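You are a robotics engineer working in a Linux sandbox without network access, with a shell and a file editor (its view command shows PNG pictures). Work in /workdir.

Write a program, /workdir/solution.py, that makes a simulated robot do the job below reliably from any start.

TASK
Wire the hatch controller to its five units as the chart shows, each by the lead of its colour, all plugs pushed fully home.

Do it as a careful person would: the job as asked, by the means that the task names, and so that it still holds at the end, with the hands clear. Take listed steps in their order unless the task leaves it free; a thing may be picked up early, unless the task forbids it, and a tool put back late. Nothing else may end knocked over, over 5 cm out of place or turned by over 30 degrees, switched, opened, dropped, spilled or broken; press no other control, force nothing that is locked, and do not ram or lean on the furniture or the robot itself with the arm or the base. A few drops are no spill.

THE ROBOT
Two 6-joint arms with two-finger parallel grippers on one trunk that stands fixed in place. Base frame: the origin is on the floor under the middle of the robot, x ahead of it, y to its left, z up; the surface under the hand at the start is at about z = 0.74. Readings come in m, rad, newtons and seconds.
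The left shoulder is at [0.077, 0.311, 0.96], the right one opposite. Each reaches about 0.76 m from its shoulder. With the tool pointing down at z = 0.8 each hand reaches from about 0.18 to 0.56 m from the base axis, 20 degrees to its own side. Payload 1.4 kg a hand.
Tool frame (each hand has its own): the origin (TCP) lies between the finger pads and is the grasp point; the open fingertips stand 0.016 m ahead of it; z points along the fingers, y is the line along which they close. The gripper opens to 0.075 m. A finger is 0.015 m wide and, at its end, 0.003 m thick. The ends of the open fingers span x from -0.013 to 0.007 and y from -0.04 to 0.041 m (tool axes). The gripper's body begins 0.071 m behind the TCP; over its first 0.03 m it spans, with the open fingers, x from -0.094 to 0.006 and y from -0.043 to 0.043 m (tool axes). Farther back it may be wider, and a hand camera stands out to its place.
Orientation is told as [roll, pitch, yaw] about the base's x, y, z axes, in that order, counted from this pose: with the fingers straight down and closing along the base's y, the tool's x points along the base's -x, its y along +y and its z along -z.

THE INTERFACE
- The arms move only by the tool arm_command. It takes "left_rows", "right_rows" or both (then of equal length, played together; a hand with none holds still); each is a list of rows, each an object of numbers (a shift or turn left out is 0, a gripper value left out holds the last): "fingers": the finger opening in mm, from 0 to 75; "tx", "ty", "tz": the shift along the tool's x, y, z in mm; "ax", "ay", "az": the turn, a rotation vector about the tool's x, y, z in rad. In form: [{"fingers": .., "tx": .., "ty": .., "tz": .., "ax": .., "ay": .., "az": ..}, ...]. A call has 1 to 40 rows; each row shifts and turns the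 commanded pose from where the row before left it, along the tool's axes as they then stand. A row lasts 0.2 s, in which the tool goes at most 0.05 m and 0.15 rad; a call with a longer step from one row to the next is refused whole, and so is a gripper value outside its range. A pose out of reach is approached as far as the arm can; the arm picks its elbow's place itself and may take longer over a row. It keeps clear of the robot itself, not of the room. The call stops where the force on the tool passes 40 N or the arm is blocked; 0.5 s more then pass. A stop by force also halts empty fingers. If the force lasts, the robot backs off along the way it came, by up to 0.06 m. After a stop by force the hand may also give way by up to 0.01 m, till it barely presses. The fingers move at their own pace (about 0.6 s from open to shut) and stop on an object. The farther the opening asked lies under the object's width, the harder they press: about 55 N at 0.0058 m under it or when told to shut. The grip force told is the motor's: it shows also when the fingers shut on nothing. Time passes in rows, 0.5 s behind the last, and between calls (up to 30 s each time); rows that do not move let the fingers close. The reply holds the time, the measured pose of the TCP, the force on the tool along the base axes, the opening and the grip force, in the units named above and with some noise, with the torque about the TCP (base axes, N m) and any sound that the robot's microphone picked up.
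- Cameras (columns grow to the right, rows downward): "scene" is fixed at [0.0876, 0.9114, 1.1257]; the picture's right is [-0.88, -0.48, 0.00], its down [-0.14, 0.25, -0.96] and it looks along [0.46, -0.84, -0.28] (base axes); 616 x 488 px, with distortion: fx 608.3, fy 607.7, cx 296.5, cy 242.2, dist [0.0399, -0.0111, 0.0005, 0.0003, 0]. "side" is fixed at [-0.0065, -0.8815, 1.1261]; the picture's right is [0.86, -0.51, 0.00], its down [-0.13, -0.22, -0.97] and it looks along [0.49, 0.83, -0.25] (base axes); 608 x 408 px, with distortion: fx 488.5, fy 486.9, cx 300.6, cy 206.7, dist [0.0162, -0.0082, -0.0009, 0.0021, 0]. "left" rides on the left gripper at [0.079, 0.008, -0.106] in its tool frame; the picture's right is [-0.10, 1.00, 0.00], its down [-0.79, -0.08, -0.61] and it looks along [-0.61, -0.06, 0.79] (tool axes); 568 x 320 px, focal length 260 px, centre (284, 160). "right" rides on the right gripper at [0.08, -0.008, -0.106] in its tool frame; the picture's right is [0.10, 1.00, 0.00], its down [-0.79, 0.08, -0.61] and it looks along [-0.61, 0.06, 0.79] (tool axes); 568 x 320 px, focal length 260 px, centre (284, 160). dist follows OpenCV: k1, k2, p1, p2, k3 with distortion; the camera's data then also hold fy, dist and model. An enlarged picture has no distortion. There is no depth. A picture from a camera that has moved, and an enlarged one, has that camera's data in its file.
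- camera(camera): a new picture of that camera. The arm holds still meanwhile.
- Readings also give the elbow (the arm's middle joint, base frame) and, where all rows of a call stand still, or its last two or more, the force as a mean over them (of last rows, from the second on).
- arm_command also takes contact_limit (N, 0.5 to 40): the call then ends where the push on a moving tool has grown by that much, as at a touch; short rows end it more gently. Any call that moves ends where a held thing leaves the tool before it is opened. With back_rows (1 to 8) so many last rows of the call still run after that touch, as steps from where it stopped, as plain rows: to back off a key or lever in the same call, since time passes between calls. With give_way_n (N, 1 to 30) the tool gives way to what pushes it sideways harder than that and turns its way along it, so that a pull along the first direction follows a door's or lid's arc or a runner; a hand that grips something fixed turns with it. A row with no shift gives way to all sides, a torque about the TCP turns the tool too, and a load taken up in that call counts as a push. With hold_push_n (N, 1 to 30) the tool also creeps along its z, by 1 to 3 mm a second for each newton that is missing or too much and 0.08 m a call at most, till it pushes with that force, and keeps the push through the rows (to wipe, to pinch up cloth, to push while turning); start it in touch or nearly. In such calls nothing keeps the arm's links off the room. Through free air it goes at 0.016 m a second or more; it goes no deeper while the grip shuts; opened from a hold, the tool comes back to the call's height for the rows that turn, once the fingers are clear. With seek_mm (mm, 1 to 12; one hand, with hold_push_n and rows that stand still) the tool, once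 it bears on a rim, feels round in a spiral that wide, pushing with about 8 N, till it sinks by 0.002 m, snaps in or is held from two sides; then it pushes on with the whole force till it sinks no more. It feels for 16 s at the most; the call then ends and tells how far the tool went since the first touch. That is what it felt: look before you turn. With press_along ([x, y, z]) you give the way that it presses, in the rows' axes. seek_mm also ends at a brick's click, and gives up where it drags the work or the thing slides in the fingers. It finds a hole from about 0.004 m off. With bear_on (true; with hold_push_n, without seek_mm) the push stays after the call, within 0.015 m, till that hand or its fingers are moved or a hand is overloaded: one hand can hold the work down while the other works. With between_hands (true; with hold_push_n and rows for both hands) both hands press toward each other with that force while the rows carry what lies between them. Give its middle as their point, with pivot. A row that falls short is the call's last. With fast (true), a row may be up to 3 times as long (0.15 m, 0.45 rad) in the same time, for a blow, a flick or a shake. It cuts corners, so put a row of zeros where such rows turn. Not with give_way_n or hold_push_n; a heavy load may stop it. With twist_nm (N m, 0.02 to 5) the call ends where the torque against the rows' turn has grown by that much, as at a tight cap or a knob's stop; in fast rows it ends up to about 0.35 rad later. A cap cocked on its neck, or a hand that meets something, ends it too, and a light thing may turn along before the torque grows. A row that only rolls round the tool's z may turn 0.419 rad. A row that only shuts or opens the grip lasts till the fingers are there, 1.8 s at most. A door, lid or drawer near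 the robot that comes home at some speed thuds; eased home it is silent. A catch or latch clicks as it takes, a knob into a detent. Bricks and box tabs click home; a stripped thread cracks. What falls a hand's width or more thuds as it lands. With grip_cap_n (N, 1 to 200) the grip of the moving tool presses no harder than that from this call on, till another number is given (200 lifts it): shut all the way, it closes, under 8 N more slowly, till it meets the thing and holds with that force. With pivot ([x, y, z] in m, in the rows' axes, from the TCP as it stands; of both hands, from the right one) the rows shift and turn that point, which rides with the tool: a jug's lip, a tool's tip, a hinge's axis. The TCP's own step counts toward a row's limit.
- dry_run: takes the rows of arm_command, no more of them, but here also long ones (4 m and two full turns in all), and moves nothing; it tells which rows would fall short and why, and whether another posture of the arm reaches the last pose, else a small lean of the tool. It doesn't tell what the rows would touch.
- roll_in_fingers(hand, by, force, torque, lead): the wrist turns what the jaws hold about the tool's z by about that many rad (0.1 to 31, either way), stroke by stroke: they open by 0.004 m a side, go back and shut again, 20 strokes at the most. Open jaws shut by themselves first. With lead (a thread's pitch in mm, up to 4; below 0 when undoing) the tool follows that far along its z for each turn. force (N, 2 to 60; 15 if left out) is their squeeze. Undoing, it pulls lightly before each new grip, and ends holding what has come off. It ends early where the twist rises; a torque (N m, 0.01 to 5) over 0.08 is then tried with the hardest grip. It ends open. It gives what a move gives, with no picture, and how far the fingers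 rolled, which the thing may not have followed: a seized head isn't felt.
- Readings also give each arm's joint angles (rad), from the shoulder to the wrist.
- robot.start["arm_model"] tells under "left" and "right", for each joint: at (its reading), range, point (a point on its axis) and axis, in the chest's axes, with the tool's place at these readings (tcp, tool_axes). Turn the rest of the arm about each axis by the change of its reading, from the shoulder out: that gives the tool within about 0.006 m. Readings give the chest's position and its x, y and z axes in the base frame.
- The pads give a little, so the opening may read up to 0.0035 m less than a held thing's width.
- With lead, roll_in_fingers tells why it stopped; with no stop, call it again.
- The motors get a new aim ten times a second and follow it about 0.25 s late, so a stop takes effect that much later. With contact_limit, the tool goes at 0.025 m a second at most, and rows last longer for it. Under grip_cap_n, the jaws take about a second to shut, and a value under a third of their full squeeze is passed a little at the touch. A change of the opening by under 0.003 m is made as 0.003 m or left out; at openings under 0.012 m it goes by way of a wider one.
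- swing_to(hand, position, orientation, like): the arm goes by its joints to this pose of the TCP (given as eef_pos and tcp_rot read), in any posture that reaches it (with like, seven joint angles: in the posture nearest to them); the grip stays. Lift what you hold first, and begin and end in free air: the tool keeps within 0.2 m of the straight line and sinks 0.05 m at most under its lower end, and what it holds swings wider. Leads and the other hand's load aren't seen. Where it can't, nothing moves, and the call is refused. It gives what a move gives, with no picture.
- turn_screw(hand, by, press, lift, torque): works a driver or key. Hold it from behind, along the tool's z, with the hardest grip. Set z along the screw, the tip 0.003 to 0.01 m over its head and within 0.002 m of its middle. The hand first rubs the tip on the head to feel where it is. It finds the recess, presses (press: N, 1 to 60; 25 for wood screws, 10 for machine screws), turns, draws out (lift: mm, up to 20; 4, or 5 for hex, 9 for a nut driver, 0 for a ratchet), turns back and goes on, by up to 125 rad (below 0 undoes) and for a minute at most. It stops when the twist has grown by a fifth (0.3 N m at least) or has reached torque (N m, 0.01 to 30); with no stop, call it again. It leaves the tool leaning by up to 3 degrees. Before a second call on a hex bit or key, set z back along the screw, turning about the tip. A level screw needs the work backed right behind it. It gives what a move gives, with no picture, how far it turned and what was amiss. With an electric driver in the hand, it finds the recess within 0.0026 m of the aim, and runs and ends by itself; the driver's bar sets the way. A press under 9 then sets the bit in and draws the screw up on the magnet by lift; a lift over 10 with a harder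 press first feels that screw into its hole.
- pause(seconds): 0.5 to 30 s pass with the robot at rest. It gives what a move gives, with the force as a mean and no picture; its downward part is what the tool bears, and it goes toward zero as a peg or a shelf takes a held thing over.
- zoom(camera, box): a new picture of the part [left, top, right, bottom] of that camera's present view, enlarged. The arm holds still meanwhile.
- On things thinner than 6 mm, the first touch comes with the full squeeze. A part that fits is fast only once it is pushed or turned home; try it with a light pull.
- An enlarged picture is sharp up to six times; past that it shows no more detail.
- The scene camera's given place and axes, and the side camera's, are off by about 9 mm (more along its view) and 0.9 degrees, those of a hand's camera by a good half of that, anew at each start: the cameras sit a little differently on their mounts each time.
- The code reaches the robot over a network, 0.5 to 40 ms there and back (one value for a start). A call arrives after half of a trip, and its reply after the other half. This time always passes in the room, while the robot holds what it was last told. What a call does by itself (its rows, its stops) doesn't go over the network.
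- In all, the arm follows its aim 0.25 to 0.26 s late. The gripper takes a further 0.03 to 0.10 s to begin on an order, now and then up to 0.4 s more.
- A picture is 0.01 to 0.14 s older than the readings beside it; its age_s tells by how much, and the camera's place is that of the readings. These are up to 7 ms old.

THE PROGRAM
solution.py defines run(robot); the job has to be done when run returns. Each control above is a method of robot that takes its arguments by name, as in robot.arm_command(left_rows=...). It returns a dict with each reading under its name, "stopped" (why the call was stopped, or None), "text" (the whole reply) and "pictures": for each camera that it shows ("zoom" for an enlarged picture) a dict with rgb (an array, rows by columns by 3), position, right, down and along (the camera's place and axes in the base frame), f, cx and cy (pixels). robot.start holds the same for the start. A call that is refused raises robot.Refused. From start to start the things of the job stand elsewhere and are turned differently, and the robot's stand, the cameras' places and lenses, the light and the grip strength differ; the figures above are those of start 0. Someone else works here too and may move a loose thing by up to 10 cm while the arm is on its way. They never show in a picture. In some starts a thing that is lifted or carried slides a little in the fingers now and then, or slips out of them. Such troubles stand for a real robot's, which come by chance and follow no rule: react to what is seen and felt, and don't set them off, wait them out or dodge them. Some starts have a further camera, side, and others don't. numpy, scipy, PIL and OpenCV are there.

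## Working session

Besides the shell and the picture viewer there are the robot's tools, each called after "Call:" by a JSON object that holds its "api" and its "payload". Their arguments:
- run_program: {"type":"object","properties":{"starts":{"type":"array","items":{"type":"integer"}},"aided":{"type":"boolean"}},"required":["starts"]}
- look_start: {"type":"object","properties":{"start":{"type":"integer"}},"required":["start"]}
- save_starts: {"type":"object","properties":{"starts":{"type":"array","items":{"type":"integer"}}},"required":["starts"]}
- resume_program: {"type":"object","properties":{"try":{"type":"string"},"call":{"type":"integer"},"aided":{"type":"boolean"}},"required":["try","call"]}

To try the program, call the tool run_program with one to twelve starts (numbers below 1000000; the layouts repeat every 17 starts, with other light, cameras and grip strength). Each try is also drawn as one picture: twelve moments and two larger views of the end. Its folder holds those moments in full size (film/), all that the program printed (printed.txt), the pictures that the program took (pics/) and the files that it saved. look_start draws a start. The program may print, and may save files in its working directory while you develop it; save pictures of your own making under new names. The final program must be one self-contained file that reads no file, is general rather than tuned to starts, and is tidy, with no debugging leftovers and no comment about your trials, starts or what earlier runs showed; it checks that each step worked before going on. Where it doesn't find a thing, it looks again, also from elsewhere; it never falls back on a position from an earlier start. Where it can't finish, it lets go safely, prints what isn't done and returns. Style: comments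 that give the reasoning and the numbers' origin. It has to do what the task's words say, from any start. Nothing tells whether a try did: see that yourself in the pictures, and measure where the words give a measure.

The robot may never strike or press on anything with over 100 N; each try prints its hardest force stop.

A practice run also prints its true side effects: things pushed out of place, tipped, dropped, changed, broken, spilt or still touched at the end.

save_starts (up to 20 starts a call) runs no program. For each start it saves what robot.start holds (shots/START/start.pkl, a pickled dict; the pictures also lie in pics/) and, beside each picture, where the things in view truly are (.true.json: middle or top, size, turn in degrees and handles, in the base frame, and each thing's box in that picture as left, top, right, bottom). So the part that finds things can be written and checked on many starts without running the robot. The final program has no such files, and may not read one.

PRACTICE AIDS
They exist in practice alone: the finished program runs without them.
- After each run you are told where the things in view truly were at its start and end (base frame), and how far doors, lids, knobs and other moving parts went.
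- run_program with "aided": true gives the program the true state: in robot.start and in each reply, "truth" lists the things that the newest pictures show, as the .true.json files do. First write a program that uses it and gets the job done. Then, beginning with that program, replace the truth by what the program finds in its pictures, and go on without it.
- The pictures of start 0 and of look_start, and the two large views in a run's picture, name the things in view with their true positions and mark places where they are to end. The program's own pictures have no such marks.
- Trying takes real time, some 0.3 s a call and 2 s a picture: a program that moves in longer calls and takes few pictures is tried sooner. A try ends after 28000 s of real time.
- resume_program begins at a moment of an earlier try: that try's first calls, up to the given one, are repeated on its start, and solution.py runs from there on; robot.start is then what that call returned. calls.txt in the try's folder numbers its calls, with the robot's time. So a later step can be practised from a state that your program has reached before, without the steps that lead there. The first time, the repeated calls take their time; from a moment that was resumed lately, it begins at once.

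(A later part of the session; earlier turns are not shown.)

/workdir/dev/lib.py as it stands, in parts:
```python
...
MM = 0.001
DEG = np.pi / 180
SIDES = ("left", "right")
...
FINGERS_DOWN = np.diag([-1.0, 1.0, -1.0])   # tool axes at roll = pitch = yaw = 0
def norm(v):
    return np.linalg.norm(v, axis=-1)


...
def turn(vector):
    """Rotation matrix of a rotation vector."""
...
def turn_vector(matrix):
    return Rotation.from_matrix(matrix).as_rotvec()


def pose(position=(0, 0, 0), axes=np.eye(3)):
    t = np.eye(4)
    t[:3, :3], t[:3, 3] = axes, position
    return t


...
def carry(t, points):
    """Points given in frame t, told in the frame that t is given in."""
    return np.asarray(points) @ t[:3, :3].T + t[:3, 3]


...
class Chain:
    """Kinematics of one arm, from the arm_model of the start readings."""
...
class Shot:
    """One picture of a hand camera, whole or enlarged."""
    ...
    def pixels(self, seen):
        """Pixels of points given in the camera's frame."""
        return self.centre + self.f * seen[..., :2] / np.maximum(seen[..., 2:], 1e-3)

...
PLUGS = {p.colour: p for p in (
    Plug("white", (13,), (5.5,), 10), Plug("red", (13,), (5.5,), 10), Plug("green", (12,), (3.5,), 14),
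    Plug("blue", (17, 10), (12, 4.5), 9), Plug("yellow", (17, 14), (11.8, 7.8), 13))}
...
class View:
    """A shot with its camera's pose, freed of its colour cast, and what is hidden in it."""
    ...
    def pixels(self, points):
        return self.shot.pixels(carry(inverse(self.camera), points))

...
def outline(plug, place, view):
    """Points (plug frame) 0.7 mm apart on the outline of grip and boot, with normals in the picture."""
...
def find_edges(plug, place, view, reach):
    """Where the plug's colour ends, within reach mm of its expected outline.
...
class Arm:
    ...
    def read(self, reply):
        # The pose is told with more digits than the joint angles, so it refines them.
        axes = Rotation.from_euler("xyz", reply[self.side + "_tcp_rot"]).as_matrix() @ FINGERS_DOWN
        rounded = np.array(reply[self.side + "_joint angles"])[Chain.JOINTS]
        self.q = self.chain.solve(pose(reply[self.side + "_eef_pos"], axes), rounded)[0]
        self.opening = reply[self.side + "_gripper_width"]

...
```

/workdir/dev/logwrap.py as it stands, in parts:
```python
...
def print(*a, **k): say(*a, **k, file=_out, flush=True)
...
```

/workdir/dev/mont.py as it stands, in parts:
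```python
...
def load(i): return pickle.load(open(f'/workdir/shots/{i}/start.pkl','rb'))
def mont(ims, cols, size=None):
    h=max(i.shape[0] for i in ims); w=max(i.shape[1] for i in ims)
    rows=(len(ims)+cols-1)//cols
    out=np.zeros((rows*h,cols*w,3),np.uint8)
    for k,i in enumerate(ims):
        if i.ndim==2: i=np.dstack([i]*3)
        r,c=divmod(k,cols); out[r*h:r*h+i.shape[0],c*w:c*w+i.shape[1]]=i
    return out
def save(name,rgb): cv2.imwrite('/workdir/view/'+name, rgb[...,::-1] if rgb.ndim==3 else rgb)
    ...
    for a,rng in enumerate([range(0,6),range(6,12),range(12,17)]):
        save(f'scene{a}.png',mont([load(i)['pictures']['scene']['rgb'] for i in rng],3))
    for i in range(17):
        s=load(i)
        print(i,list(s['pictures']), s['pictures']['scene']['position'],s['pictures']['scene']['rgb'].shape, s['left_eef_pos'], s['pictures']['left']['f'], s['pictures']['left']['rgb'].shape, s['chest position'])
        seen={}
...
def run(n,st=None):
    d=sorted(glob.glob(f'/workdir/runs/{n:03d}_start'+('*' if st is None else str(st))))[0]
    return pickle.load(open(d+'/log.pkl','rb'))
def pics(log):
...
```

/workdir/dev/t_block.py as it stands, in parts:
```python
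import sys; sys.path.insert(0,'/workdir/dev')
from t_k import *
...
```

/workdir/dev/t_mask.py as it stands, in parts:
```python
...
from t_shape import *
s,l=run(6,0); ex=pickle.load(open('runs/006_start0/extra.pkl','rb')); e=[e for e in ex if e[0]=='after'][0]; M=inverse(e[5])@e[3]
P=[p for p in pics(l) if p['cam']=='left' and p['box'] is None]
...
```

View /workdir/runs/011_start0/film.png

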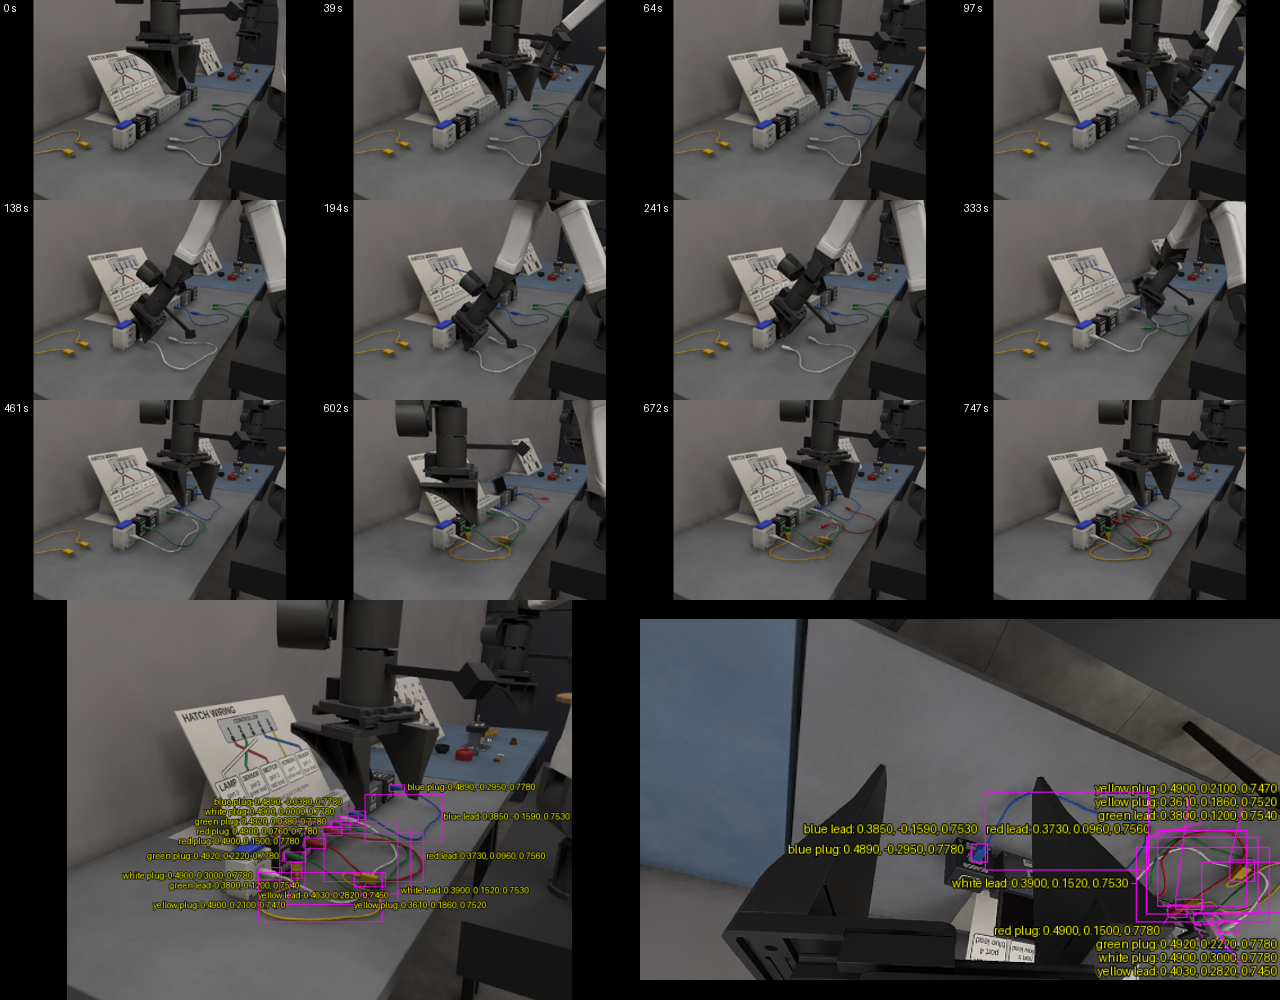

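```bash
cd /workdir && cat > dev/s.sh <<'EOF'
#!/bin/bash
# s.sh RUN START [extra regex] [from call] [to call]
f=$(ls -d /workdir/runs/$(printf %03d $1)_start$2)/out.txt
awk -v a=${4:-0} -v b=${5:-99999} '{if ($1+0>0) n=$1+0; if (n>=a && n<=b) print}' $f | grep -E "SHIFT|PLUG|ROLL|Trying|NOTE|real|Error|line |Not done|Done${3:+|$3}" | grep -v "NOTE \['stopped" | sed -e 's/; the commanded pose is now the measured one//; s/Trying anew: /  ! /; s/  */ /g; s/ r0.5//' | uniq -c | sed -e 's/^ *1 //' | cut -c1-200
EOF
chmod +x dev/s.sh; dev/s.sh 11 0 "" 735; echo; dev/s.sh 11 3 "panel|pushed"; echo; dev/s.sh 11 7 "panel|pushed" 0 700
```

```text
 735 468 SHIFT yellow left (d-132 u-437 175°) -> (d135 u-429 110°) 0.30 back t28 b14 
      7  ! the yellow plug lies where no hand can take it.
 848 490 SHIFT yellow left (d134 u-429 158°) -> (d90 u-99 50°) 0.45 back t10 b14 
      7  ! the yellow plug lies where no hand can take it.
 978 542 SHIFT red right (d-147 u354 -149°) -> (d135 u395 -109°) 0.29 back t35 b5 
1091 623 SHIFT red right (d133 u394 -145°) -> (d105 u-84 119°) 0.62 back t10 b14 
1122 647 SHIFT red right (d-23 u364 -66°) -> (d105 u185 -69°) 0.54 fwd t10 b14 
1151 673 PLUG MOTOR red left (d88 u-75 67°) fwd t35 b16 0.00 
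1202 710 PLUG port 1 red left (d115 u173 -62°) fwd t35 b16 0.02 
real 1536 cpu 73

 72 45 panel [465.19 -48.64 772.17] -0.13 chart 3.00 dict_keys(['left', 'right']) 
 85 45 SHIFT blue left (d58 u-43 -6°) -> (d135 u80 0°) 1.05 fwd t10 b23 
 116 68 PLUG port 4 blue right (d51 u-103 28°) fwd t35 b19 0.25 
 148 94 pushed 24 0.35 snap 
 175 102 PLUG LAMP white left (d69 u-280 -40°) fwd t35 b16 0.00 
 ! the white plug lies otherwise than it seemed.
 203 111 PLUG LAMP white left (d70 u-277 -39°) fwd t35 b16 0.02 
 ! the white plug lies otherwise than it seemed.
 229 121 PLUG LAMP white left (d70 u-275 -35°) fwd t35 b16 0.12 
 ! the white plug lies otherwise than it seemed.
 256 129 PLUG LAMP white left (d70 u-277 -42°) fwd t35 b16 0.00 
 ! the white plug lies otherwise than it seemed.
 283 139 PLUG LAMP white left (d69 u-278 -40°) fwd t35 b16 0.00 
 ! the white plug lies otherwise than it seemed.
 312 149 PLUG LAMP white left (d69 u-278 -43°) fwd t35 b16 0.00 
 ! the white plug lies otherwise than it seemed.
 341 159 PLUG LAMP white left (d70 u-275 -36°) fwd t35 b19 0.04 
 ! the white plug lies otherwise than it seemed.
 365 168 PLUG LAMP white left (d70 u-274 -37°) fwd t35 b22 0.04 
 ! the white plug lies otherwise than it seemed.
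 390 176 SHIFT white left (d70 u-275 -38°) -> (d165 u-279 70°) 0.14 fwd t20 b14 
 ! the white plug lies otherwise than it seemed.
 416 185 SHIFT white left (d69 u-277 -42°) -> (d165 u-279 70°) 0.14 fwd t20 b14 
 ! the white plug lies otherwise than it seemed.
 442 194 SHIFT white left (d70 u-276 -40°) -> (d165 u-279 70°) 0.14 fwd t20 b14 
 ! the white plug lies otherwise than it seemed.
 467 203 SHIFT white left (d70 u-274 -38°) -> (d165 u-279 70°) 0.14 fwd t20 b14 
 ! the white plug lies otherwise than it seemed.
 492 212 SHIFT white left (d69 u-277 -41°) -> (d165 u-279 70°) 0.14 fwd t20 b14 
 ! the white plug lies otherwise than it seemed.
 519 222 SHIFT white left (d70 u-275 -39°) -> (d165 u-279 70°) 0.14 fwd t20 b14 
 ! the white plug lies otherwise than it seemed.
 547 231 SHIFT white left (d69 u-278 -41°) -> (d165 u-279 70°) 0.14 fwd t20 b14 
 ! the white plug lies otherwise than it seemed.
 572 241 SHIFT white left (d69 u-276 -39°) -> (d165 u-279 70°) 0.14 fwd t20 b14 
 ! the white plug lies otherwise than it seemed.
 591 250 SHIFT green right (d65 u166 35°) -> (d165 u170 -69°) 0.14 fwd t10 b14 
 622 275 PLUG SENSOR green left (d104 u110 -18°) fwd t35 b19 0.11 
 654 303 pushed 24 0.93 snap 
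 674 311 PLUG port 2 green left (d179 u131 -100°) fwd t35 b16 0.00 
 706 340 pushed 24 1.27 snap 
 725 349 PLUG READER blue right (d121 u86 -59°) fwd t35 b16 0.00 
 757 377 pushed 24 0.07 snap 
 777 384 SHIFT yellow left (d-70 u-471 172°) -> (d165 u-429 90°) 0.26 back t10 b14 
 806 406 SHIFT yellow left (d7 u-383 164°) -> (d165 u20 -140°) 0.61 back t28 b14 
 821 422 NOTE ["left hand out of reach, approached as far as the arm can: row 1 (row 1: the arm would meet the robot's body; short by 0.008 m and 0.0 rad)"] 
 ! the arm fell short.
 846 437 SHIFT yellow left (d169 u26 -107°) -> (d120 u-39 0°) 0.05 fwd t10 b14 
 878 462 PLUG SCREEN yellow right (d139 u-17 -53°) fwd t35 b16 0.04 
 ! stopped in row 1 (right hand): the force on the tool passed its limit at 40 N (the readings are from after the stop).
 907 482 SHIFT yellow right (d130 u11 -81°) -> (d165 u305 0°) 0.07 fwd t-12 b14 
 ! the fingers didn't shut on the yellow grip alone.
 933 499 SHIFT yellow right (d141 u11 -83°) -> (d165 u305 0°) 0.06 fwd t-12 b9 
 964 523 PLUG SCREEN yellow right (d184 u318 -61°) fwd t35 b16 0.25 
 996 552 pushed 24 0.86 snap 
1015 559 PLUG port 5 yellow right (d253 u-152 116°) fwd t35 b16 0.21 
1016 564 NOTE ["right hand out of reach, approached as far as the arm can: row 15 (row 15: the arm would meet the robot's body; short by 0.028 m and 0.087 rad)"] 
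 ! the arm fell short.
1031 570 PLUG port 5 yellow right (d253 u-151 116°) fwd t35 b16 0.21 
1032 575 NOTE ["right hand out of reach, approached as far as the arm can: row 15 (row 15: the arm would meet the robot's body; short by 0.033 m and 0.105 rad)"] 
 ! the arm fell short.
1047 582 PLUG port 5 yellow right (d253 u-152 116°) fwd t35 b16 0.21 
1048 586 NOTE ["right hand out of reach, approached as far as the arm can: row 15 (row 15: the arm would meet the robot's body; short by 0.02 m and 0.07 rad)"] 
 ! the arm fell short.
1063 593 PLUG port 5 yellow right (d253 u-152 116°) fwd t35 b16 0.21 
1064 598 NOTE ["right hand out of reach, approached as far as the arm can: row 15 (row 15: the arm would meet the robot's body; short by 0.02 m and 0.07 rad)"] 
 ! the arm fell short.
1079 604 PLUG port 5 yellow right (d253 u-152 116°) fwd t35 b16 0.21 
1080 609 NOTE ["right hand out of reach, approached as far as the arm can: row 15 (row 15: the arm would meet the robot's body; short by 0.021 m and 0.07 rad)"] 
 ! the arm fell short.
1095 616 PLUG port 5 yellow right (d253 u-152 116°) fwd t35 b16 0.21 
1096 620 NOTE ["right hand out of reach, approached as far as the arm can: row 15 (row 15: the arm would meet the robot's body; short by 0.017 m and 0.052 rad)"] 
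 ! the arm fell short.
1111 627 PLUG port 5 yellow right (d253 u-152 116°) fwd t35 b16 0.21 
1112 632 NOTE ["right hand out of reach, approached as far as the arm can: row 15 (row 15: the arm would meet the robot's body; short by 0.009 m and 0.035 rad)"] 
 ! the arm fell short.
1127 638 PLUG port 5 yellow right (d253 u-152 116°) fwd t35 b16 0.21 
1128 643 NOTE ["right hand out of reach, approached as far as the arm can: row 15 (row 15: the arm would meet the robot's body; short by 0.014 m and 0.052 rad)"] 
 ! the arm fell short.
1144 650 SHIFT red right (d50 u449 143°) -> (d165 u440 -109°) 0.16 back t10 b9 
1173 673 SHIFT red right (d18 u401 151°) -> (d75 u-114 119°) 0.69 back t10 b5 
1204 699 SHIFT red right (d78 u-111 114°) -> (d75 u-114 0°) 0.08 fwd t10 b14 
1235 726 PLUG MOTOR red right (d94 u-130 64°) fwd t35 b19 0.14 
1267 754 pushed 24 0.59 snap 
1286 762 PLUG port 1 red right (d136 u285 -76°) fwd t35 b16 0.11 
1318 792 pushed 24 0.45 snap 
real 1649 cpu 81

 85 61 panel [457.5 -13.98 773.51] -1.92 chart -57.00 dict_keys(['right']) 
 97 61 SHIFT blue left (d100 u52 -21°) -> (d90 u80 0°) 1.04 fwd t10 b14 
 128 83 PLUG port 4 blue right (d79 u-2 -11°) fwd t35 b22 0.11 
 160 108 pushed 24 0.29 snap 
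 187 116 PLUG LAMP white left (d69 u-321 -8°) fwd t35 b16 0.00 
 219 140 pushed 24 -0.15 snap 
 248 147 PLUG port 3 white left (d75 u-261 -7°) fwd t35 b16 0.00 
 280 173 pushed 24 -0.53 snap 
 300 181 SHIFT green right (d46 u197 7°) -> (d165 u200 -69°) 0.10 fwd t28 b5 
 332 209 SHIFT green left (d54 u138 9°) -> (d165 u-294 0°) 0.25 fwd t28 b14 
 ! the green plug is no longer where it was.
 351 220 PLUG SENSOR green left (d58 u127 6°) fwd t35 b22 0.23 
 383 248 pushed 24 1.55 snap 
 403 255 PLUG port 2 green left (d147 u121 -116°) fwd t35 b16 0.00 
 435 286 pushed 24 0.88 snap 
 454 294 PLUG READER blue right (d126 u-14 -27°) fwd t35 b16 0.09 
 465 303 NOTE ["right hand out of reach, approached as far as the arm can: row 3 (row 3: the arm would meet the robot's body; short by 0.013 m and 0.0 rad)"] 
 ! the arm fell short.
 467 305 NOTE ["right hand out of reach, approached as far as the arm can: row 1 (row 1: the arm would meet the robot's body; short by 0.008 m and 0.0 rad)"] 
 ! the arm fell short.
 ! stopped in row 8 (right hand): the force on the tool passed its limit at 46 N (the readings are from after the stop).
 ! stopped in row 5 (right hand): the force on the tool passed its limit at 43 N (the readings are from after the stop).
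 ! stopped in row 5 (right hand): the force on the tool passed its limit at 50 N (the readings are from after the stop).
 490 322 NOTE ['heard: pop, pop, pop', 'stopped in row 8 (right hand): the force on the tool passed its limit at 50 N (the readings are from after the stop)'] 
 ! stopped in row 8 (right hand): the force on the tool passed its limit at 50 N (the readings are from after the stop).
 ! stopped in row 5 (right hand): the force on the tool passed its limit at 49 N (the readings are from after the stop).
 496 331 NOTE ['heard: pop'] 
 508 332 PLUG READER blue right (d131 u18 22°) fwd t35 b16 0.14 
 519 342 NOTE ["right hand out of reach, approached as far as the arm can: row 1 (row 1: the arm would meet the robot's body; short by 0.005 m and 0.0 rad)"] 
 ! the arm fell short.
 522 344 NOTE ["right hand out of reach, approached as far as the arm can: row 1 (row 1: the arm would meet the robot's body; short by 0.004 m and 0.017 rad)"] 
 ! the arm fell short.
 526 348 NOTE ["right hand out of reach, approached as far as the arm can: row 1 (row 1: the arm would meet the robot's body; short by 0.011 m and 0.035 rad)"] 
 ! the arm fell short.
 528 349 NOTE ["right hand out of reach, approached as far as the arm can: row 1 (row 1: the arm would meet the robot's body; short by 0.026 m and 0.052 rad)"] 
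 ! the arm fell short.
 543 353 NOTE ["right hand out of reach, approached as far as the arm can: row 1 (row 1: the arm would meet the robot's body; short by 0.026 m and 0.052 rad)"] 
 ! the arm fell short.
 546 355 NOTE ["right hand out of reach, approached as far as the arm can: row 1 (row 1: the arm would meet the robot's body; short by 0.028 m and 0.052 rad)"] 
 ! the arm fell short.
 548 357 NOTE ["right hand out of reach, approached as far as the arm can: row 1 (row 1: the arm would meet the robot's body; short by 0.028 m and 0.052 rad)"] 
 ! the arm fell short.
 550 359 NOTE ["right hand out of reach, approached as far as the arm can: row 1 (row 1: the arm would meet the robot's body; short by 0.028 m and 0.052 rad)"] 
 ! the arm fell short.
 564 361 NOTE ["right hand out of reach, approached as far as the arm can: row 1 (row 1: the arm would meet the robot's body; short by 0.028 m and 0.052 rad)"] 
 ! the arm fell short.
 566 363 NOTE ["right hand out of reach, approached as far as the arm can: row 1 (row 1: the arm would meet the robot's body; short by 0.028 m and 0.052 rad)"] 
 ! the arm fell short.
 568 365 NOTE ["right hand out of reach, approached as far as the arm can: row 1 (row 1: the arm would meet the robot's body; short by 0.028 m and 0.052 rad)"] 
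 ! the arm fell short.
 570 366 NOTE ["right hand out of reach, approached as far as the arm can: row 1 (row 1: the arm would meet the robot's body; short by 0.028 m and 0.052 rad)"] 
 ! the arm fell short.
 584 369 NOTE ["right hand out of reach, approached as far as the arm can: row 1 (row 1: the arm would meet the robot's body; short by 0.028 m and 0.052 rad)"] 
 ! the arm fell short.
 586 371 NOTE ["right hand out of reach, approached as far as the arm can: row 1 (row 1: the arm would meet the robot's body; short by 0.028 m and 0.052 rad)"] 
 ! the arm fell short.
 588 372 NOTE ["right hand out of reach, approached as far as the arm can: row 1 (row 1: the arm would meet the robot's body; short by 0.028 m and 0.052 rad)"] 
 ! the arm fell short.
 590 374 NOTE ["right hand out of reach, approached as far as the arm can: row 1 (row 1: the arm would meet the robot's body; short by 0.028 m and 0.052 rad)"] 
 ! the arm fell short.
 604 377 NOTE ["right hand out of reach, approached as far as the arm can: row 1 (row 1: the arm would meet the robot's body; short by 0.028 m and 0.052 rad)"] 
 ! the arm fell short.
 606 379 NOTE ["right hand out of reach, approached as far as the arm can: row 1 (row 1: the arm would meet the robot's body; short by 0.029 m and 0.052 rad)"] 
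 ! the arm fell short.
 608 380 NOTE ["right hand out of reach, approached as far as the arm can: row 1 (row 1: the arm would meet the robot's body; short by 0.028 m and 0.052 rad)"] 
 ! the arm fell short.
 610 382 NOTE ["right hand out of reach, approached as far as the arm can: row 1 (row 1: the arm would meet the robot's body; short by 0.029 m and 0.052 rad)"] 
 ! the arm fell short.
 624 385 NOTE ["right hand out of reach, approached as far as the arm can: row 1 (row 1: the arm would meet the robot's body; short by 0.028 m and 0.052 rad)"] 
 ! the arm fell short.
 626 386 NOTE ["right hand out of reach, approached as far as the arm can: row 1 (row 1: the arm would meet the robot's body; short by 0.028 m and 0.052 rad)"] 
 ! the arm fell short.
 628 388 NOTE ["right hand out of reach, approached as far as the arm can: row 1 (row 1: the arm would meet the robot's body; short by 0.028 m and 0.052 rad)"] 
 ! the arm fell short.
 630 390 NOTE ["right hand out of reach, approached as far as the arm can: row 1 (row 1: the arm would meet the robot's body; short by 0.028 m and 0.052 rad)"] 
 ! the arm fell short.
 644 392 NOTE ["right hand out of reach, approached as far as the arm can: row 1 (row 1: the arm would meet the robot's body; short by 0.028 m and 0.052 rad)"] 
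 ! the arm fell short.
 646 394 NOTE ["right hand out of reach, approached as far as the arm can: row 1 (row 1: the arm would meet the robot's body; short by 0.028 m and 0.052 rad)"] 
 ! the arm fell short.
 648 396 NOTE ["right hand out of reach, approached as far as the arm can: row 1 (row 1: the arm would meet the robot's body; short by 0.028 m and 0.052 rad)"] 
 ! the arm fell short.
 650 398 NOTE ["right hand out of reach, approached as far as the arm can: row 1 (row 1: the arm would meet the robot's body; short by 0.028 m and 0.052 rad)"] 
 ! the arm fell short.
 664 400 NOTE ["right hand out of reach, approached as far as the arm can: row 1 (row 1: the arm would meet the robot's body; short by 0.027 m and 0.052 rad)"] 
 ! the arm fell short.
 666 402 NOTE ["right hand out of reach, approached as far as the arm can: row 1 (row 1: the arm would meet the robot's body; short by 0.028 m and 0.052 rad)"] 
 ! the arm fell short.
 668 404 NOTE ["right hand out of reach, approached as far as the arm can: row 1 (row 1: the arm would meet the robot's body; short by 0.028 m and 0.052 rad)"] 
 ! the arm fell short.
 670 405 NOTE ["right hand out of reach, approached as far as the arm can: row 1 (row 1: the arm would meet the robot's body; short by 0.028 m and 0.052 rad)"] 
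 ! the arm fell short.
 684 408 NOTE ["right hand out of reach, approached as far as the arm can: row 1 (row 1: the arm would meet the robot's body; short by 0.028 m and 0.052 rad)"] 
 ! the arm fell short.
 686 410 NOTE ["right hand out of reach, approached as far as the arm can: row 1 (row 1: the arm would meet the robot's body; short by 0.028 m and 0.052 rad)"] 
 ! the arm fell short.
 688 412 NOTE ["right hand out of reach, approached as far as the arm can: row 1 (row 1: the arm would meet the robot's body; short by 0.028 m and 0.052 rad)"] 
 ! the arm fell short.
 690 413 NOTE ["right hand out of reach, approached as far as the arm can: row 1 (row 1: the arm would meet the robot's body; short by 0.028 m and 0.052 rad)"] 
 ! the arm fell short.
```

```bash
cd /workdir && dev/s.sh 11 10 "panel|pushed" 0 900; tail -1 runs/011_start10/out.txt; grep -h enter runs/011*/out.txt | cut -c14-130
```

```text
 68 45 panel [444.78 59.09 773.93] 1.21 chart 3.00 dict_keys(['left', 'right']) 
 81 45 PLUG port 4 blue left (d49 u65 -25°) fwd t35 b22 0.12 
 113 72 pushed 24 5.33 snap 
 135 80 PLUG LAMP white left (d52 u-302 -28°) fwd t35 b16 0.00 
 ! stopped in row 10 (left hand): the arm was blocked.
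 168 108 NOTE ['heard: pop'] 
 193 118 PLUG LAMP white left (d58 u-292 -16°) fwd t35 b16 0.00 
 225 144 pushed 24 -0.46 snap 
 248 151 PLUG port 3 white left (d83 u-249 -19°) fwd t35 b16 0.00 
 280 178 pushed 24 0.07 snap 
 300 186 SHIFT green right (d84 u295 -8°) -> (d165 u290 -69°) 0.07 fwd t10 b5 
 333 210 SHIFT green left (d72 u235 -8°) -> (d165 u-294 0°) 0.28 fwd t28 b23 
 345 227 NOTE ["left hand out of reach, approached as far as the arm can: row 20 (row 20: the arm would meet the robot's body; short by 0.004 m and 0.0 rad)"] 
 ! the arm fell short.
 348 230 NOTE ["left hand out of reach, approached as far as the arm can: row 3 (row 3: the arm would meet the robot's body; short by 0.006 m and 0.0 rad)"] 
 ! the arm fell short.
 352 235 NOTE ['heard: thud, thud, thud'] 
     14  ! no loose green plug is to be seen.
real 2860 cpu 225
 enter port 4 [0. 0.] [-2.84  0.27  0.54] [1.07 0.77 0.12] [3.99 0.05 0.04]  
 enter LAMP [0. 0.] [-3.28 -2.05  0.48] [0.94 0.3  0.68] [2.32 0.35 0.67]  
 enter LAMP [0. 0.] [-3.58  0.46  0.5 ] [0.31 0.61 0.72] [3.24 0.56 0.63]  
 enter LAMP [0. 0.] [-2.71 -0.77  1.26] [0.36 0.47 0.83] [2.71 0.51 0.86]  
 enter LAMP [0. 0.] [-2.13 -0.72  0.03] [1.26 0.69 0.8 ] [3.49 0.68 0.7 ]  
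 enter port 3 [0. 0.] [-2.24  0.2   0.3 ] [ 1.6  -0.01  0.32] [ 4.41 -0.03  0.27]  
 enter SENSOR [0. 0.] [-2.29  0.22 -0.1 ] [ 3.74 -0.04 -0.04] [ 8.73 -0.02  0.04]  
 enter port 2 [0. 0.] [-3.13  0.17  0.91] [ 3.85 -0.04 -0.08] [ 9.34 -0.05 -0.14]  
 enter READER [0. 0.] [-3.26  0.31  1.36] [1.55 0.15 0.1 ] [3.94 0.2  0.08]  
 enter MOTOR [0. 0.] [-2.87 -0.1  -0.41] [ 2.04 -0.02  0.08] [4.8  0.   0.04]  
 enter port 1 [0. 0.] [-4.1  -0.83  0.22] [ 2.28 -0.12 -0.12] [ 5.51 -0.09 -0.15]  
 enter port 4 [0. 0.] [-3.42  0.61  0.6 ] [ 5.59 -0.09  0.84] [ 7.93 -0.63 -0.67]  
 enter LAMP [0. 0.] [-2.97 -0.2   0.54] [1.24 0.24 0.51] [4.06 0.31 0.5 ]  
 enter LAMP [0. 0.] [-3.82  0.23  0.37] [1.09 0.4  0.64] [3.65 0.39 0.6 ]  
 enter port 3 [0. 0.] [-2.51  0.03 -0.1 ] [ 2.26 -0.03  0.15] [4.79 0.01 0.13]  
 enter READER [0. 0.] [-2.18 -0.35  0.78] [ 1.85 -0.42  0.23] [ 3.77 -0.32  0.21]  
 enter port 4 [0. 0.] [-2.53  0.84  1.34] [1.17 0.86 0.05] [3.78 0.15 0.02]  
 enter SENSOR [0. 0.] [-1.87  0.34  0.64] [ 3.18 -0.13  0.03] [ 6.29 -0.15  0.07]  
 enter port 2 [0. 0.] [-2.93  0.41  0.63] [ 3.86 -0.03 -0.19] [ 9.48 -0.02 -0.25]  
 enter READER [0. 0.] [-2.4   0.23  0.22] [1.38 0.22 0.19] [3.6  0.15 0.08]  
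 enter SCREEN [0. 0.] [-2.23 -0.67  0.71] [ 3.06 -0.35  0.11] [ 7.67 -0.04  0.03]  
 enter MOTOR [0. 0.] [-3.75 -0.78  1.09] [ 2.59  0.04 -0.07] [ 5.45  0.01 -0.14]  
 enter port 1 [0. 0.] [-1.69  2.43  1.13] [2.08 0.02 0.04] [ 5.22  0.03 -0.08]  
 enter port 4 [0. 0.] [-2.64  0.96  1.12] [1.13 0.36 0.13] [4.02 0.15 0.04]  
 enter LAMP [0. 0.] [-2.85 -0.51  0.34] [ 1.58 -1.83  0.08] [ 3.24 -1.87  0.02]  
 enter port 3 [0. 0.] [-3.08 -0.37  1.34] [ 1.19 -1.11  0.05] [ 4.4  -1.08  0.03]  
 enter SENSOR [0. 0.] [-3.1   0.29 -0.9 ] [ 4.   -0.19  0.  ] [ 5.97 -0.25  0.08]  
 enter port 2 [0. 0.] [-3.07 -1.17  1.12] [ 3.69 -0.2  -0.12] [ 9.22 -0.15 -0.22]  
 enter port 1 [0. 0.] [-3.22  0.3   0.01] [ 2.79 -0.11 -0.04] [ 5.55 -0.11 -0.07]  
```

```bash
cd /workdir && cat > dev/an.py <<'EOF'
import sys,time,os; sys.path.insert(0,'/workdir/dev')
from mont import *; import lib; from lib import *; from mont import run
lib.trace=lambda *a,**k:None
def six(T): return np.r_[T[:3, 3] / MM, turn_vector(T[:3, :3]) / DEG]
lib.six=six; lib.where=lambda *a:''; lib.show=lambda *a:''
np.set_printoptions(precision=2,suppress=True,linewidth=220)
class R:
    def __init__(s,n,st):
        s.dir=glob.glob(f'/workdir/runs/{n:03d}_*start{st}')[0]; s.start,s.log=pickle.load(open(s.dir+'/log.pkl','rb')); s.extra=pickle.load(open(s.dir+'/extra.pkl','rb'))
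        s.ch={c:Chain(s.start,c) for c in SIDES}
    def shot(s,i):
        p=dict(list(s.log[i][2]['pictures'].values())[0]); p['rgb']=cv2.imdecode(p['rgb'],1); return Shot(p)
    def im(s,i,g=1.3): return np.ascontiguousarray((s.shot(i).rgb[::-1,::-1]*g).clip(0,255).astype(np.uint8))
    def view(s,k):
        e=s.extra[k]; return View(s.shot(e['call']),e['camera'],cv2.imdecode(e['hidden'],0),e['table'])
    def draw(s,k):
        e=s.extra[k]; return label(draw(s.view(k),PLUGS[e['plug']],e['place']),f'#{k}')
    def whole(s,a,b,cam=None): return [i for i in range(a,min(b,len(s.log))) if s.log[i][0]=='camera' and cam in (None,s.log[i][1]['camera'])]
    def T(s,i,c):
        o=s.log[i][2]; return pose(o[c+'_eef_pos'],Rotation.from_euler('xyz',o[c+'_tcp_rot']).as_matrix()@FINGERS_DOWN)
    def q(s,i,c): return np.array(s.log[i][2][c+'_joint angles'])[Chain.JOINTS]
    def prev(s,i): return max(j for j in range(i) if 'left_eef_pos' in s.log[j][2])
    def truth(s,i,name):
        return [(np.array(t['centre']),round((t['yaw']+270)%360-180),t.get('tilt')) for t in s.log[i][2].get('truth',[]) if t['name']==name+' plug']
def rowsT(rows):
    T=np.eye(4); out=[]
    for r in rows: T=T@pose(np.array([r['tx'],r['ty'],r['tz']])*MM,turn(np.array([r['ax'],r['ay'],r['az']]))); out.append(T)
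    return out
def label(im,t):
    im=np.ascontiguousarray(im); cv2.putText(im,t,(4,16),0,0.55,(0,255,255),1,cv2.LINE_AA); return im
def draw(view,plug,T):
    im=(view.shot.rgb*1.3).clip(0,255).astype(np.uint8)
    cs,_=cv2.findContours(view.hidden,cv2.RETR_LIST,cv2.CHAIN_APPROX_SIMPLE); cv2.drawContours(im,cs,-1,(150,0,150),1)
    if T is not None:
        p,n,e,_=find_edges(plug,T,view,0.6)
        for u in view.pixels(carry(T,outline(plug,T,view)[0])): cv2.circle(im,tuple(int(a) for a in np.round(u*16)),10,(0,255,255),-1,shift=4)
        for u in e: cv2.circle(im,tuple(int(a) for a in np.round(u*16)),10,(255,0,255),-1,shift=4)
        u=view.pixels(carry(T,[plug.nose,0,0])); cv2.circle(im,tuple(int(a) for a in u),2,(255,255,0),-1)
    return im[::-1,::-1]
EOF
cat > /tmp/a.py <<'EOF'
from an import *
import collections
for st in (0,3,7,10):
    r=R(11,st); C=collections.defaultdict(list)
    for e in r.log: C[e[0]].append(e[3])
    print(st,{k:(len(v),round(sum(v))) for k,v in C.items()})
    for i,e in enumerate(r.log):
        if e[0]=='arm_command':
            k=list(e[1])[0]; c=k[:-5]; rows=e[1][k]
            if len(rows)>=14 and sum(abs(x['tx'])+abs(x['tz'])<1e-6 for x in rows)==2:
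                Ts=rowsT(rows); m=max(Ts,key=lambda T:norm(T[:3,3]))
                if norm(m[:3,3])>0.085 and st in(0,10,7): print('  ',i,c,len(rows),round(norm(m[:3,3]),3),round(norm(turn_vector(m[:3,:3])),2),r.q(r.prev(i),c),round(e[2]['time_s']-r.log[i-1][2]['time_s'],1),e[2].get('heard'),str(e[2]['stopped'])[:18],e[2][c+'_wrist_force'])
EOF
PYTHONPATH=dev python /tmp/a.py
```

```text
Traceback (most recent call last):
  File "/tmp/a.py", line 1, in <module>
    from an import *
  File "/workdir/dev/an.py", line 2, in <module>
    from mont import *; import lib; from lib import *; from mont import run
    ^^^^^^^^^^^^^^^^^^
  File "/workdir/dev/mont.py", line 1, in <module>
    import pickle, numpy as np, cv2, json, glob
ModuleNotFoundError: No module named 'cv2'
```

```bash
cd /workdir && grep -n -E "^ (17|18)[0-9] " runs/011_start3/out.txt | cut -c1-150; grep -E "^ 7[3-5][0-9] " runs/011_start0/out.txt | cut -c1-150; cat > /tmp/a.py <<'EOF'
from an import *
r=R(11,0); ims=[label(r.im(i),str(i)) for i in r.whole(713,760,'left')]+[label(r.im(i),str(i)) for i in r.whole(850,880,'left')[-2:]]
ims+=[label(r.im(i),str(i)) for i in (r.whole(1110,1125)[0:2])]
save('a.png',mont(ims,3))
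EOF
PYTHONPATH=dev python /tmp/a.py
```

```text
37: 172   102    recognise white [ 0.18 -0.11  0.74] [(0.36, 37), (0.35, 42)] #17
38: 173   102    recognise white [ 0.18 -0.09  0.74] [(0.3, 30), (0.15, 17)] #18
39: 174   102    recognise white [ 0.21 -0.16  0.74] [(0.47, 57), (0.2, 22)] #19
40: 175   102    recognise white [0.39 0.22 0.74] [(0.89, 125), (0.71, 109)] #20
41: 175   102 PLUG LAMP white left (d69 u-280 -40°) fwd t35 b16 r0.5 0.00 
42: 179   106    close white 0.16 17 [13.1  -3.56  0.16] #21
43: 179   106    recognise white [0.4  0.2  0.74] [(0.83, 58), (0.84, 81)] #22
45: 188   111    recognise white [0.18 0.17 0.74] [(0.36, 44), (0.36, 38)] #23
46: 189   111    recognise white [ 0.18 -0.02  0.74] [(0.44, 45), (0.44, 48)] #24
 733   465    recognise yellow [0.63 0.45 0.74] [(1.0, 102), (0.79, 104)] #99
 735   468 SHIFT yellow left (d-132 u-437 175°) -> (d135 u-429 110°) 0.30 back t28 b14 r0.5 
 738   472    close yellow 1.00 96 [1.41 1.25 1.09] #100
 741   473    close yellow 1.00 85 [0.24 0.19 0.2 ] #101
 742   476    down [-1.7  -0.05  1.53] 
 743   476    width 16.20 
 758   490    recognise yellow [0.36 0.43 0.74] [(0.97, 109), (0.73, 103)] #102
 759   490    recognise yellow [0.52 0.36 0.74] [(1.0, 63), (0.74, 61)] #103Traceback (most recent call last):
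  File "/tmp/a.py", line 1, in <module>
    from an import *
  File "/workdir/dev/an.py", line 2, in <module>
    from mont import *; import lib; from lib import *; from mont import run
    ^^^^^^^^^^^^^^^^^^
  File "/workdir/dev/mont.py", line 1, in <module>
    import pickle, numpy as np, cv2, json, glob
ModuleNotFoundError: No module named 'cv2'
```

View /workdir/view/a.png

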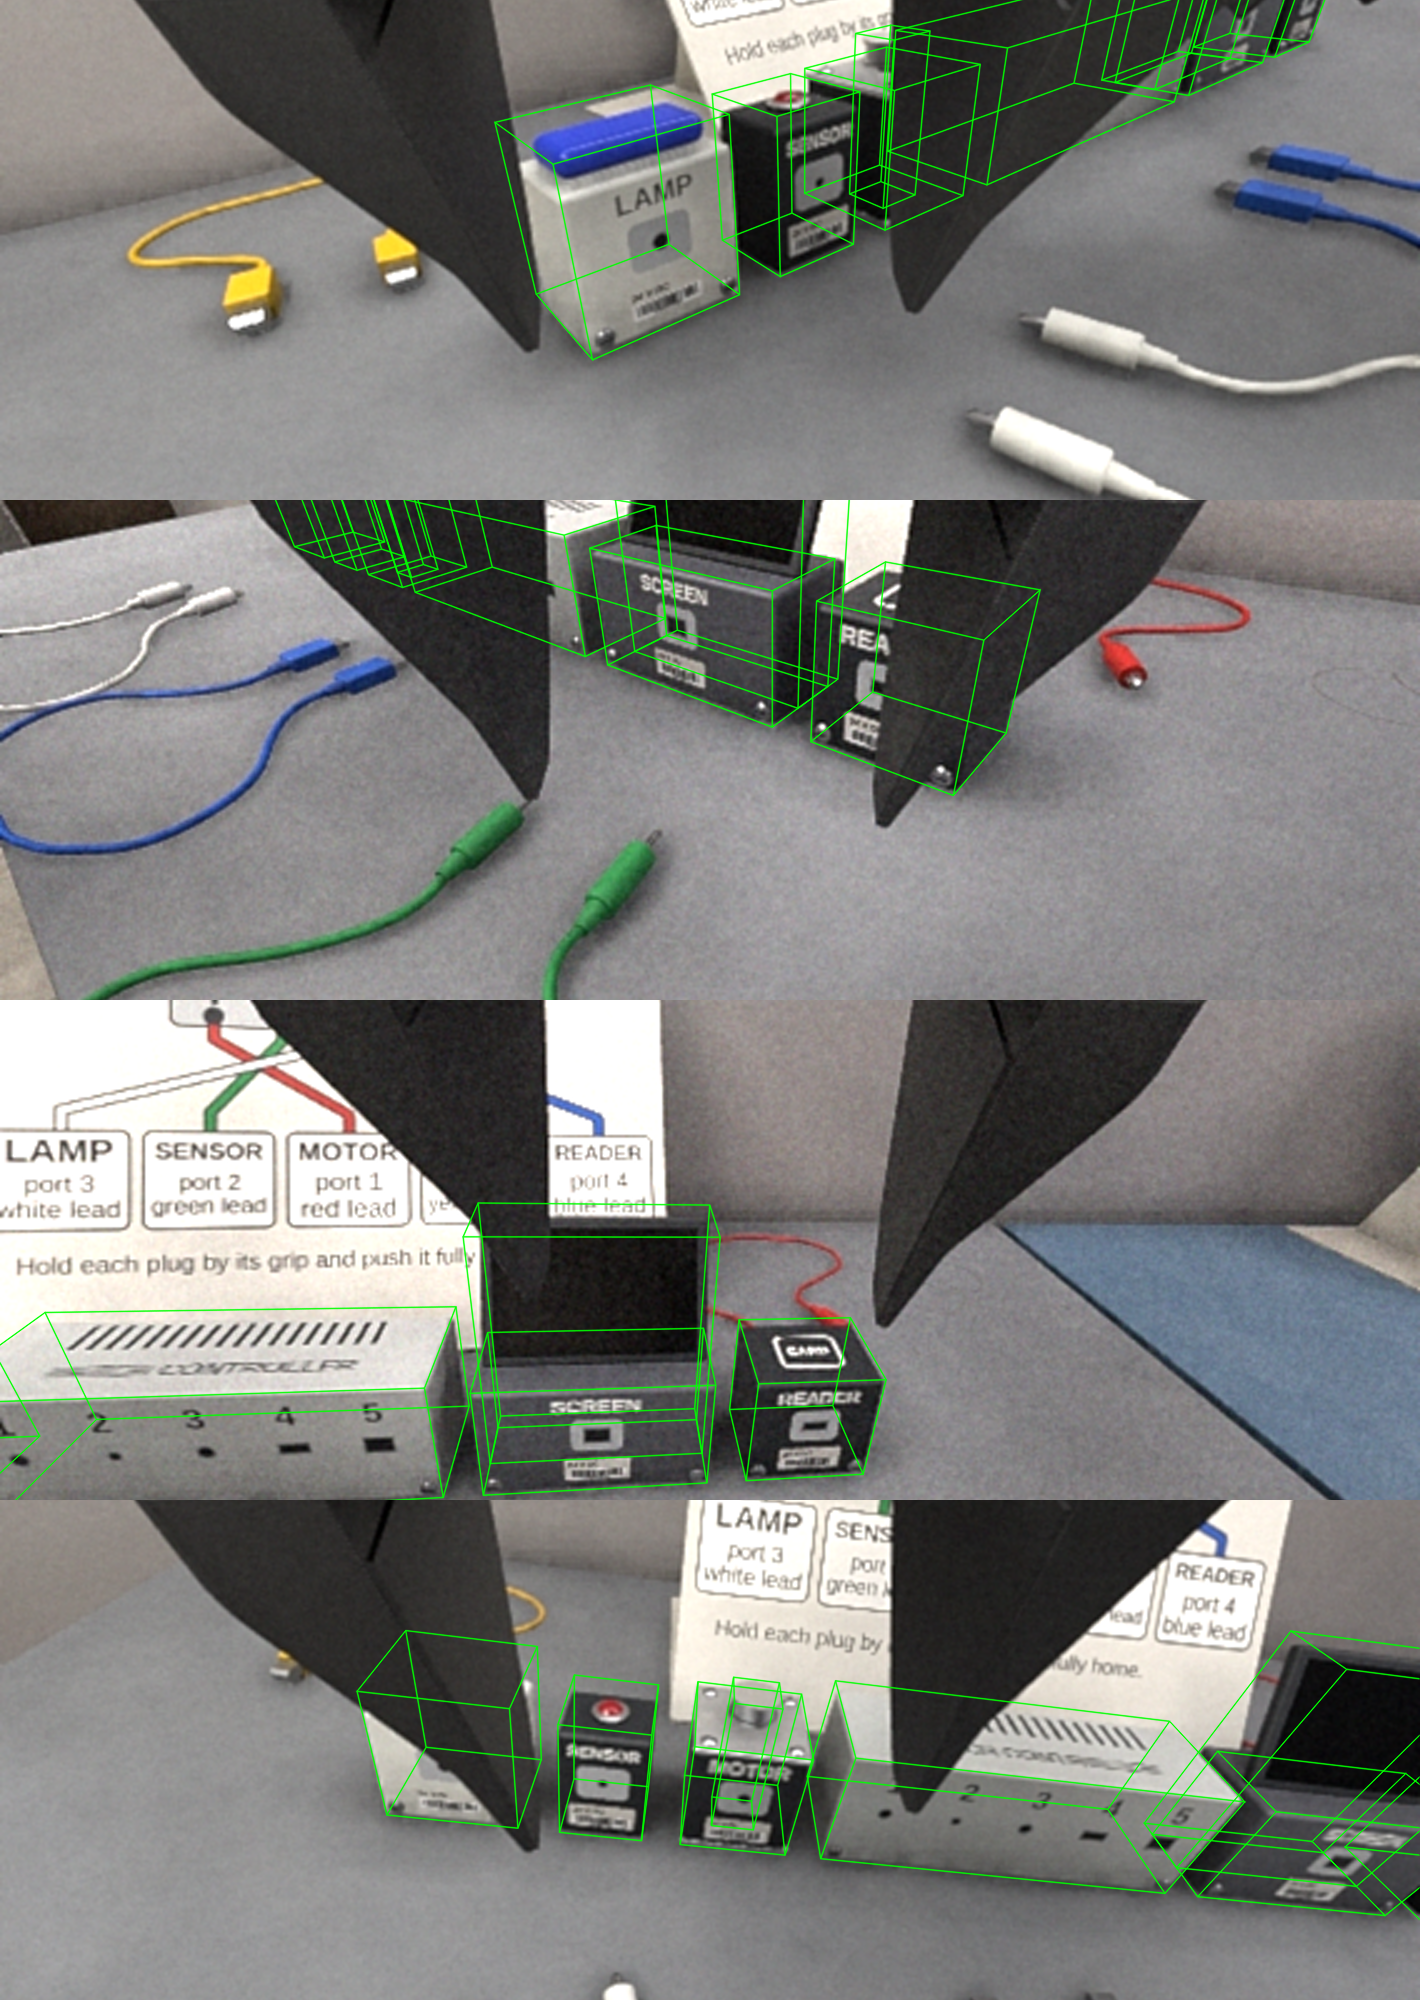

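```bash
cd /workdir && printf '#!/bin/bash\n# py: run stdin with "from an import *"\n(echo "import sys; sys.path.insert(0,\\"/workdir/dev\\"); from an import *"; cat) > /tmp/_p.py; cd /workdir; python /tmp/_p.py "$@"\n' > dev/py && chmod +x dev/py && rm view/a.png && dev/py <<'EOF'
import collections
for st in (0,3,7,10):
    r=R(11,st); C=collections.defaultdict(list)
    for e in r.log: C[e[0]].append(e[3])
    print(st,{k:(len(v),round(sum(v))) for k,v in C.items()})
    for i,e in enumerate(r.log):
        if e[0]=='arm_command':
            k=list(e[1])[0]; c=k[:-5]; rows=e[1][k]
            if len(rows)>=14 and sum(abs(x['tx'])+abs(x['tz'])<1e-6 for x in rows)==2:
                Ts=rowsT(rows); m=max(Ts,key=lambda T:norm(T[:3,3]))
                if norm(m[:3,3])>0.085 and st in(0,10): print('  ',i,c,len(rows),round(norm(m[:3,3]),3),round(norm(turn_vector(m[:3,:3])),2),r.q(r.prev(i),c),round(e[2]['time_s']-r.log[r.prev(i)][2]['time_s'],1),e[2].get('heard'),str(e[2]['stopped'])[:18],e[2][c+'_wrist_force'])
r=R(11,0); ims=[label(r.im(i),str(i)) for i in r.whole(713,760,'left')]+[label(r.im(i),str(i)) for i in r.whole(850,880,'left')[-1:]]
ims+=[label(r.im(i),str(i)) for i in (r.whole(1110,1125)[0:2])]
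save('a.png',mont(ims,3))
EOF
```

```text
0 {'arm_command': (362, 1031), 'zoom': (653, 298), 'camera': (219, 132), 'pause': (4, 5), 'swing_to': (4, 4)}
   179 right 14 0.152 0.54 [0.63 0.77 1.6  0.29 1.92 0.48] 3.4 snap None [-4.2, -0.8, -2.6]
   237 left 14 0.18 0.59 [-0.01  0.45  2.2  -0.16  1.56  0.04] 2.4 snap stopped in row 10  [0.3, -0.6, -3.7]
   299 left 14 0.182 0.6 [-0.01  0.46  2.15 -0.09  1.56  0.03] 2.4 snap stopped in row 9 ( [0.3, -0.2, -4.1]
   360 left 14 0.181 0.6 [-0.01  0.46  2.16 -0.1   1.56  0.03] 2.4 snap stopped in row 9 ( [-0.7, 0.7, -5.4]
   420 left 14 0.181 0.6 [-0.01  0.47  2.15 -0.1   1.55  0.02] 3.4 snap None [-9.7, 0.1, 0.3]
   478 left 14 0.151 0.53 [0.69 0.8  1.53 0.29 1.94 0.65] 3.4 snap None [-6.6, 1.9, -1.1]
   563 left 14 0.175 0.59 [ 0.21  0.46  2.19 -0.17  1.69  0.22] 3.4 snap None [-4.1, -0.5, -4.0]
   615 left 14 0.154 0.55 [0.63 0.71 1.72 0.15 1.92 0.59] 3.4 snap None [-5.5, 1.1, 0.4]
   704 right 14 0.178 0.59 [ 0.03  0.52  2.08 -0.02  1.62 -0.04] 3.4 snap None [-5.0, 0.3, -3.2]
   1180 left 14 0.168 0.57 [ 0.39  0.55  2.01 -0.03  1.79  0.36] 3.4 snap None [-4.2, -0.3, -3.2]
   1231 left 14 0.157 0.55 [0.56 0.64 1.84 0.05 1.89 0.5 ] 3.4 snap None [-7.6, 1.7, -2.5]
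3 {'arm_command': (347, 1076), 'zoom': (750, 351), 'camera': (207, 128), 'pause': (11, 13), 'swing_to': (11, 8)}
7 {'arm_command': (307, 882), 'zoom': (609, 276), 'camera': (174, 107), 'pause': (98, 153), 'swing_to': (12, 20)}
10 {'arm_command': (717, 1578), 'zoom': (1663, 764), 'camera': (436, 271), 'pause': (20, 24), 'swing_to': (20, 16)}
   110 left 14 0.138 0.52 [0.79 0.62 1.82 0.2  2.   0.73] 3.5 snap None [-8.0, 3.4, -2.9]
   164 left 14 0.178 0.6 [-0.15  0.32  2.4  -0.24  1.5  -0.12] 2.5 snap stopped in row 10  [1.3, 0.0, -4.9]
   222 left 14 0.178 0.6 [-0.15  0.32  2.39 -0.23  1.5  -0.12] 3.4 snap None [-7.5, -0.7, 1.7]
   277 left 14 0.147 0.53 [0.71 0.57 1.94 0.1  1.97 0.63] 3.4 snap None [-9.8, 4.3, -1.1]
   1710 right 14 0.176 0.6 [ 0.18  0.35  2.35 -0.19  1.69  0.1 ] 3.5 snap None [-6.5, 0.9, -0.4]
```

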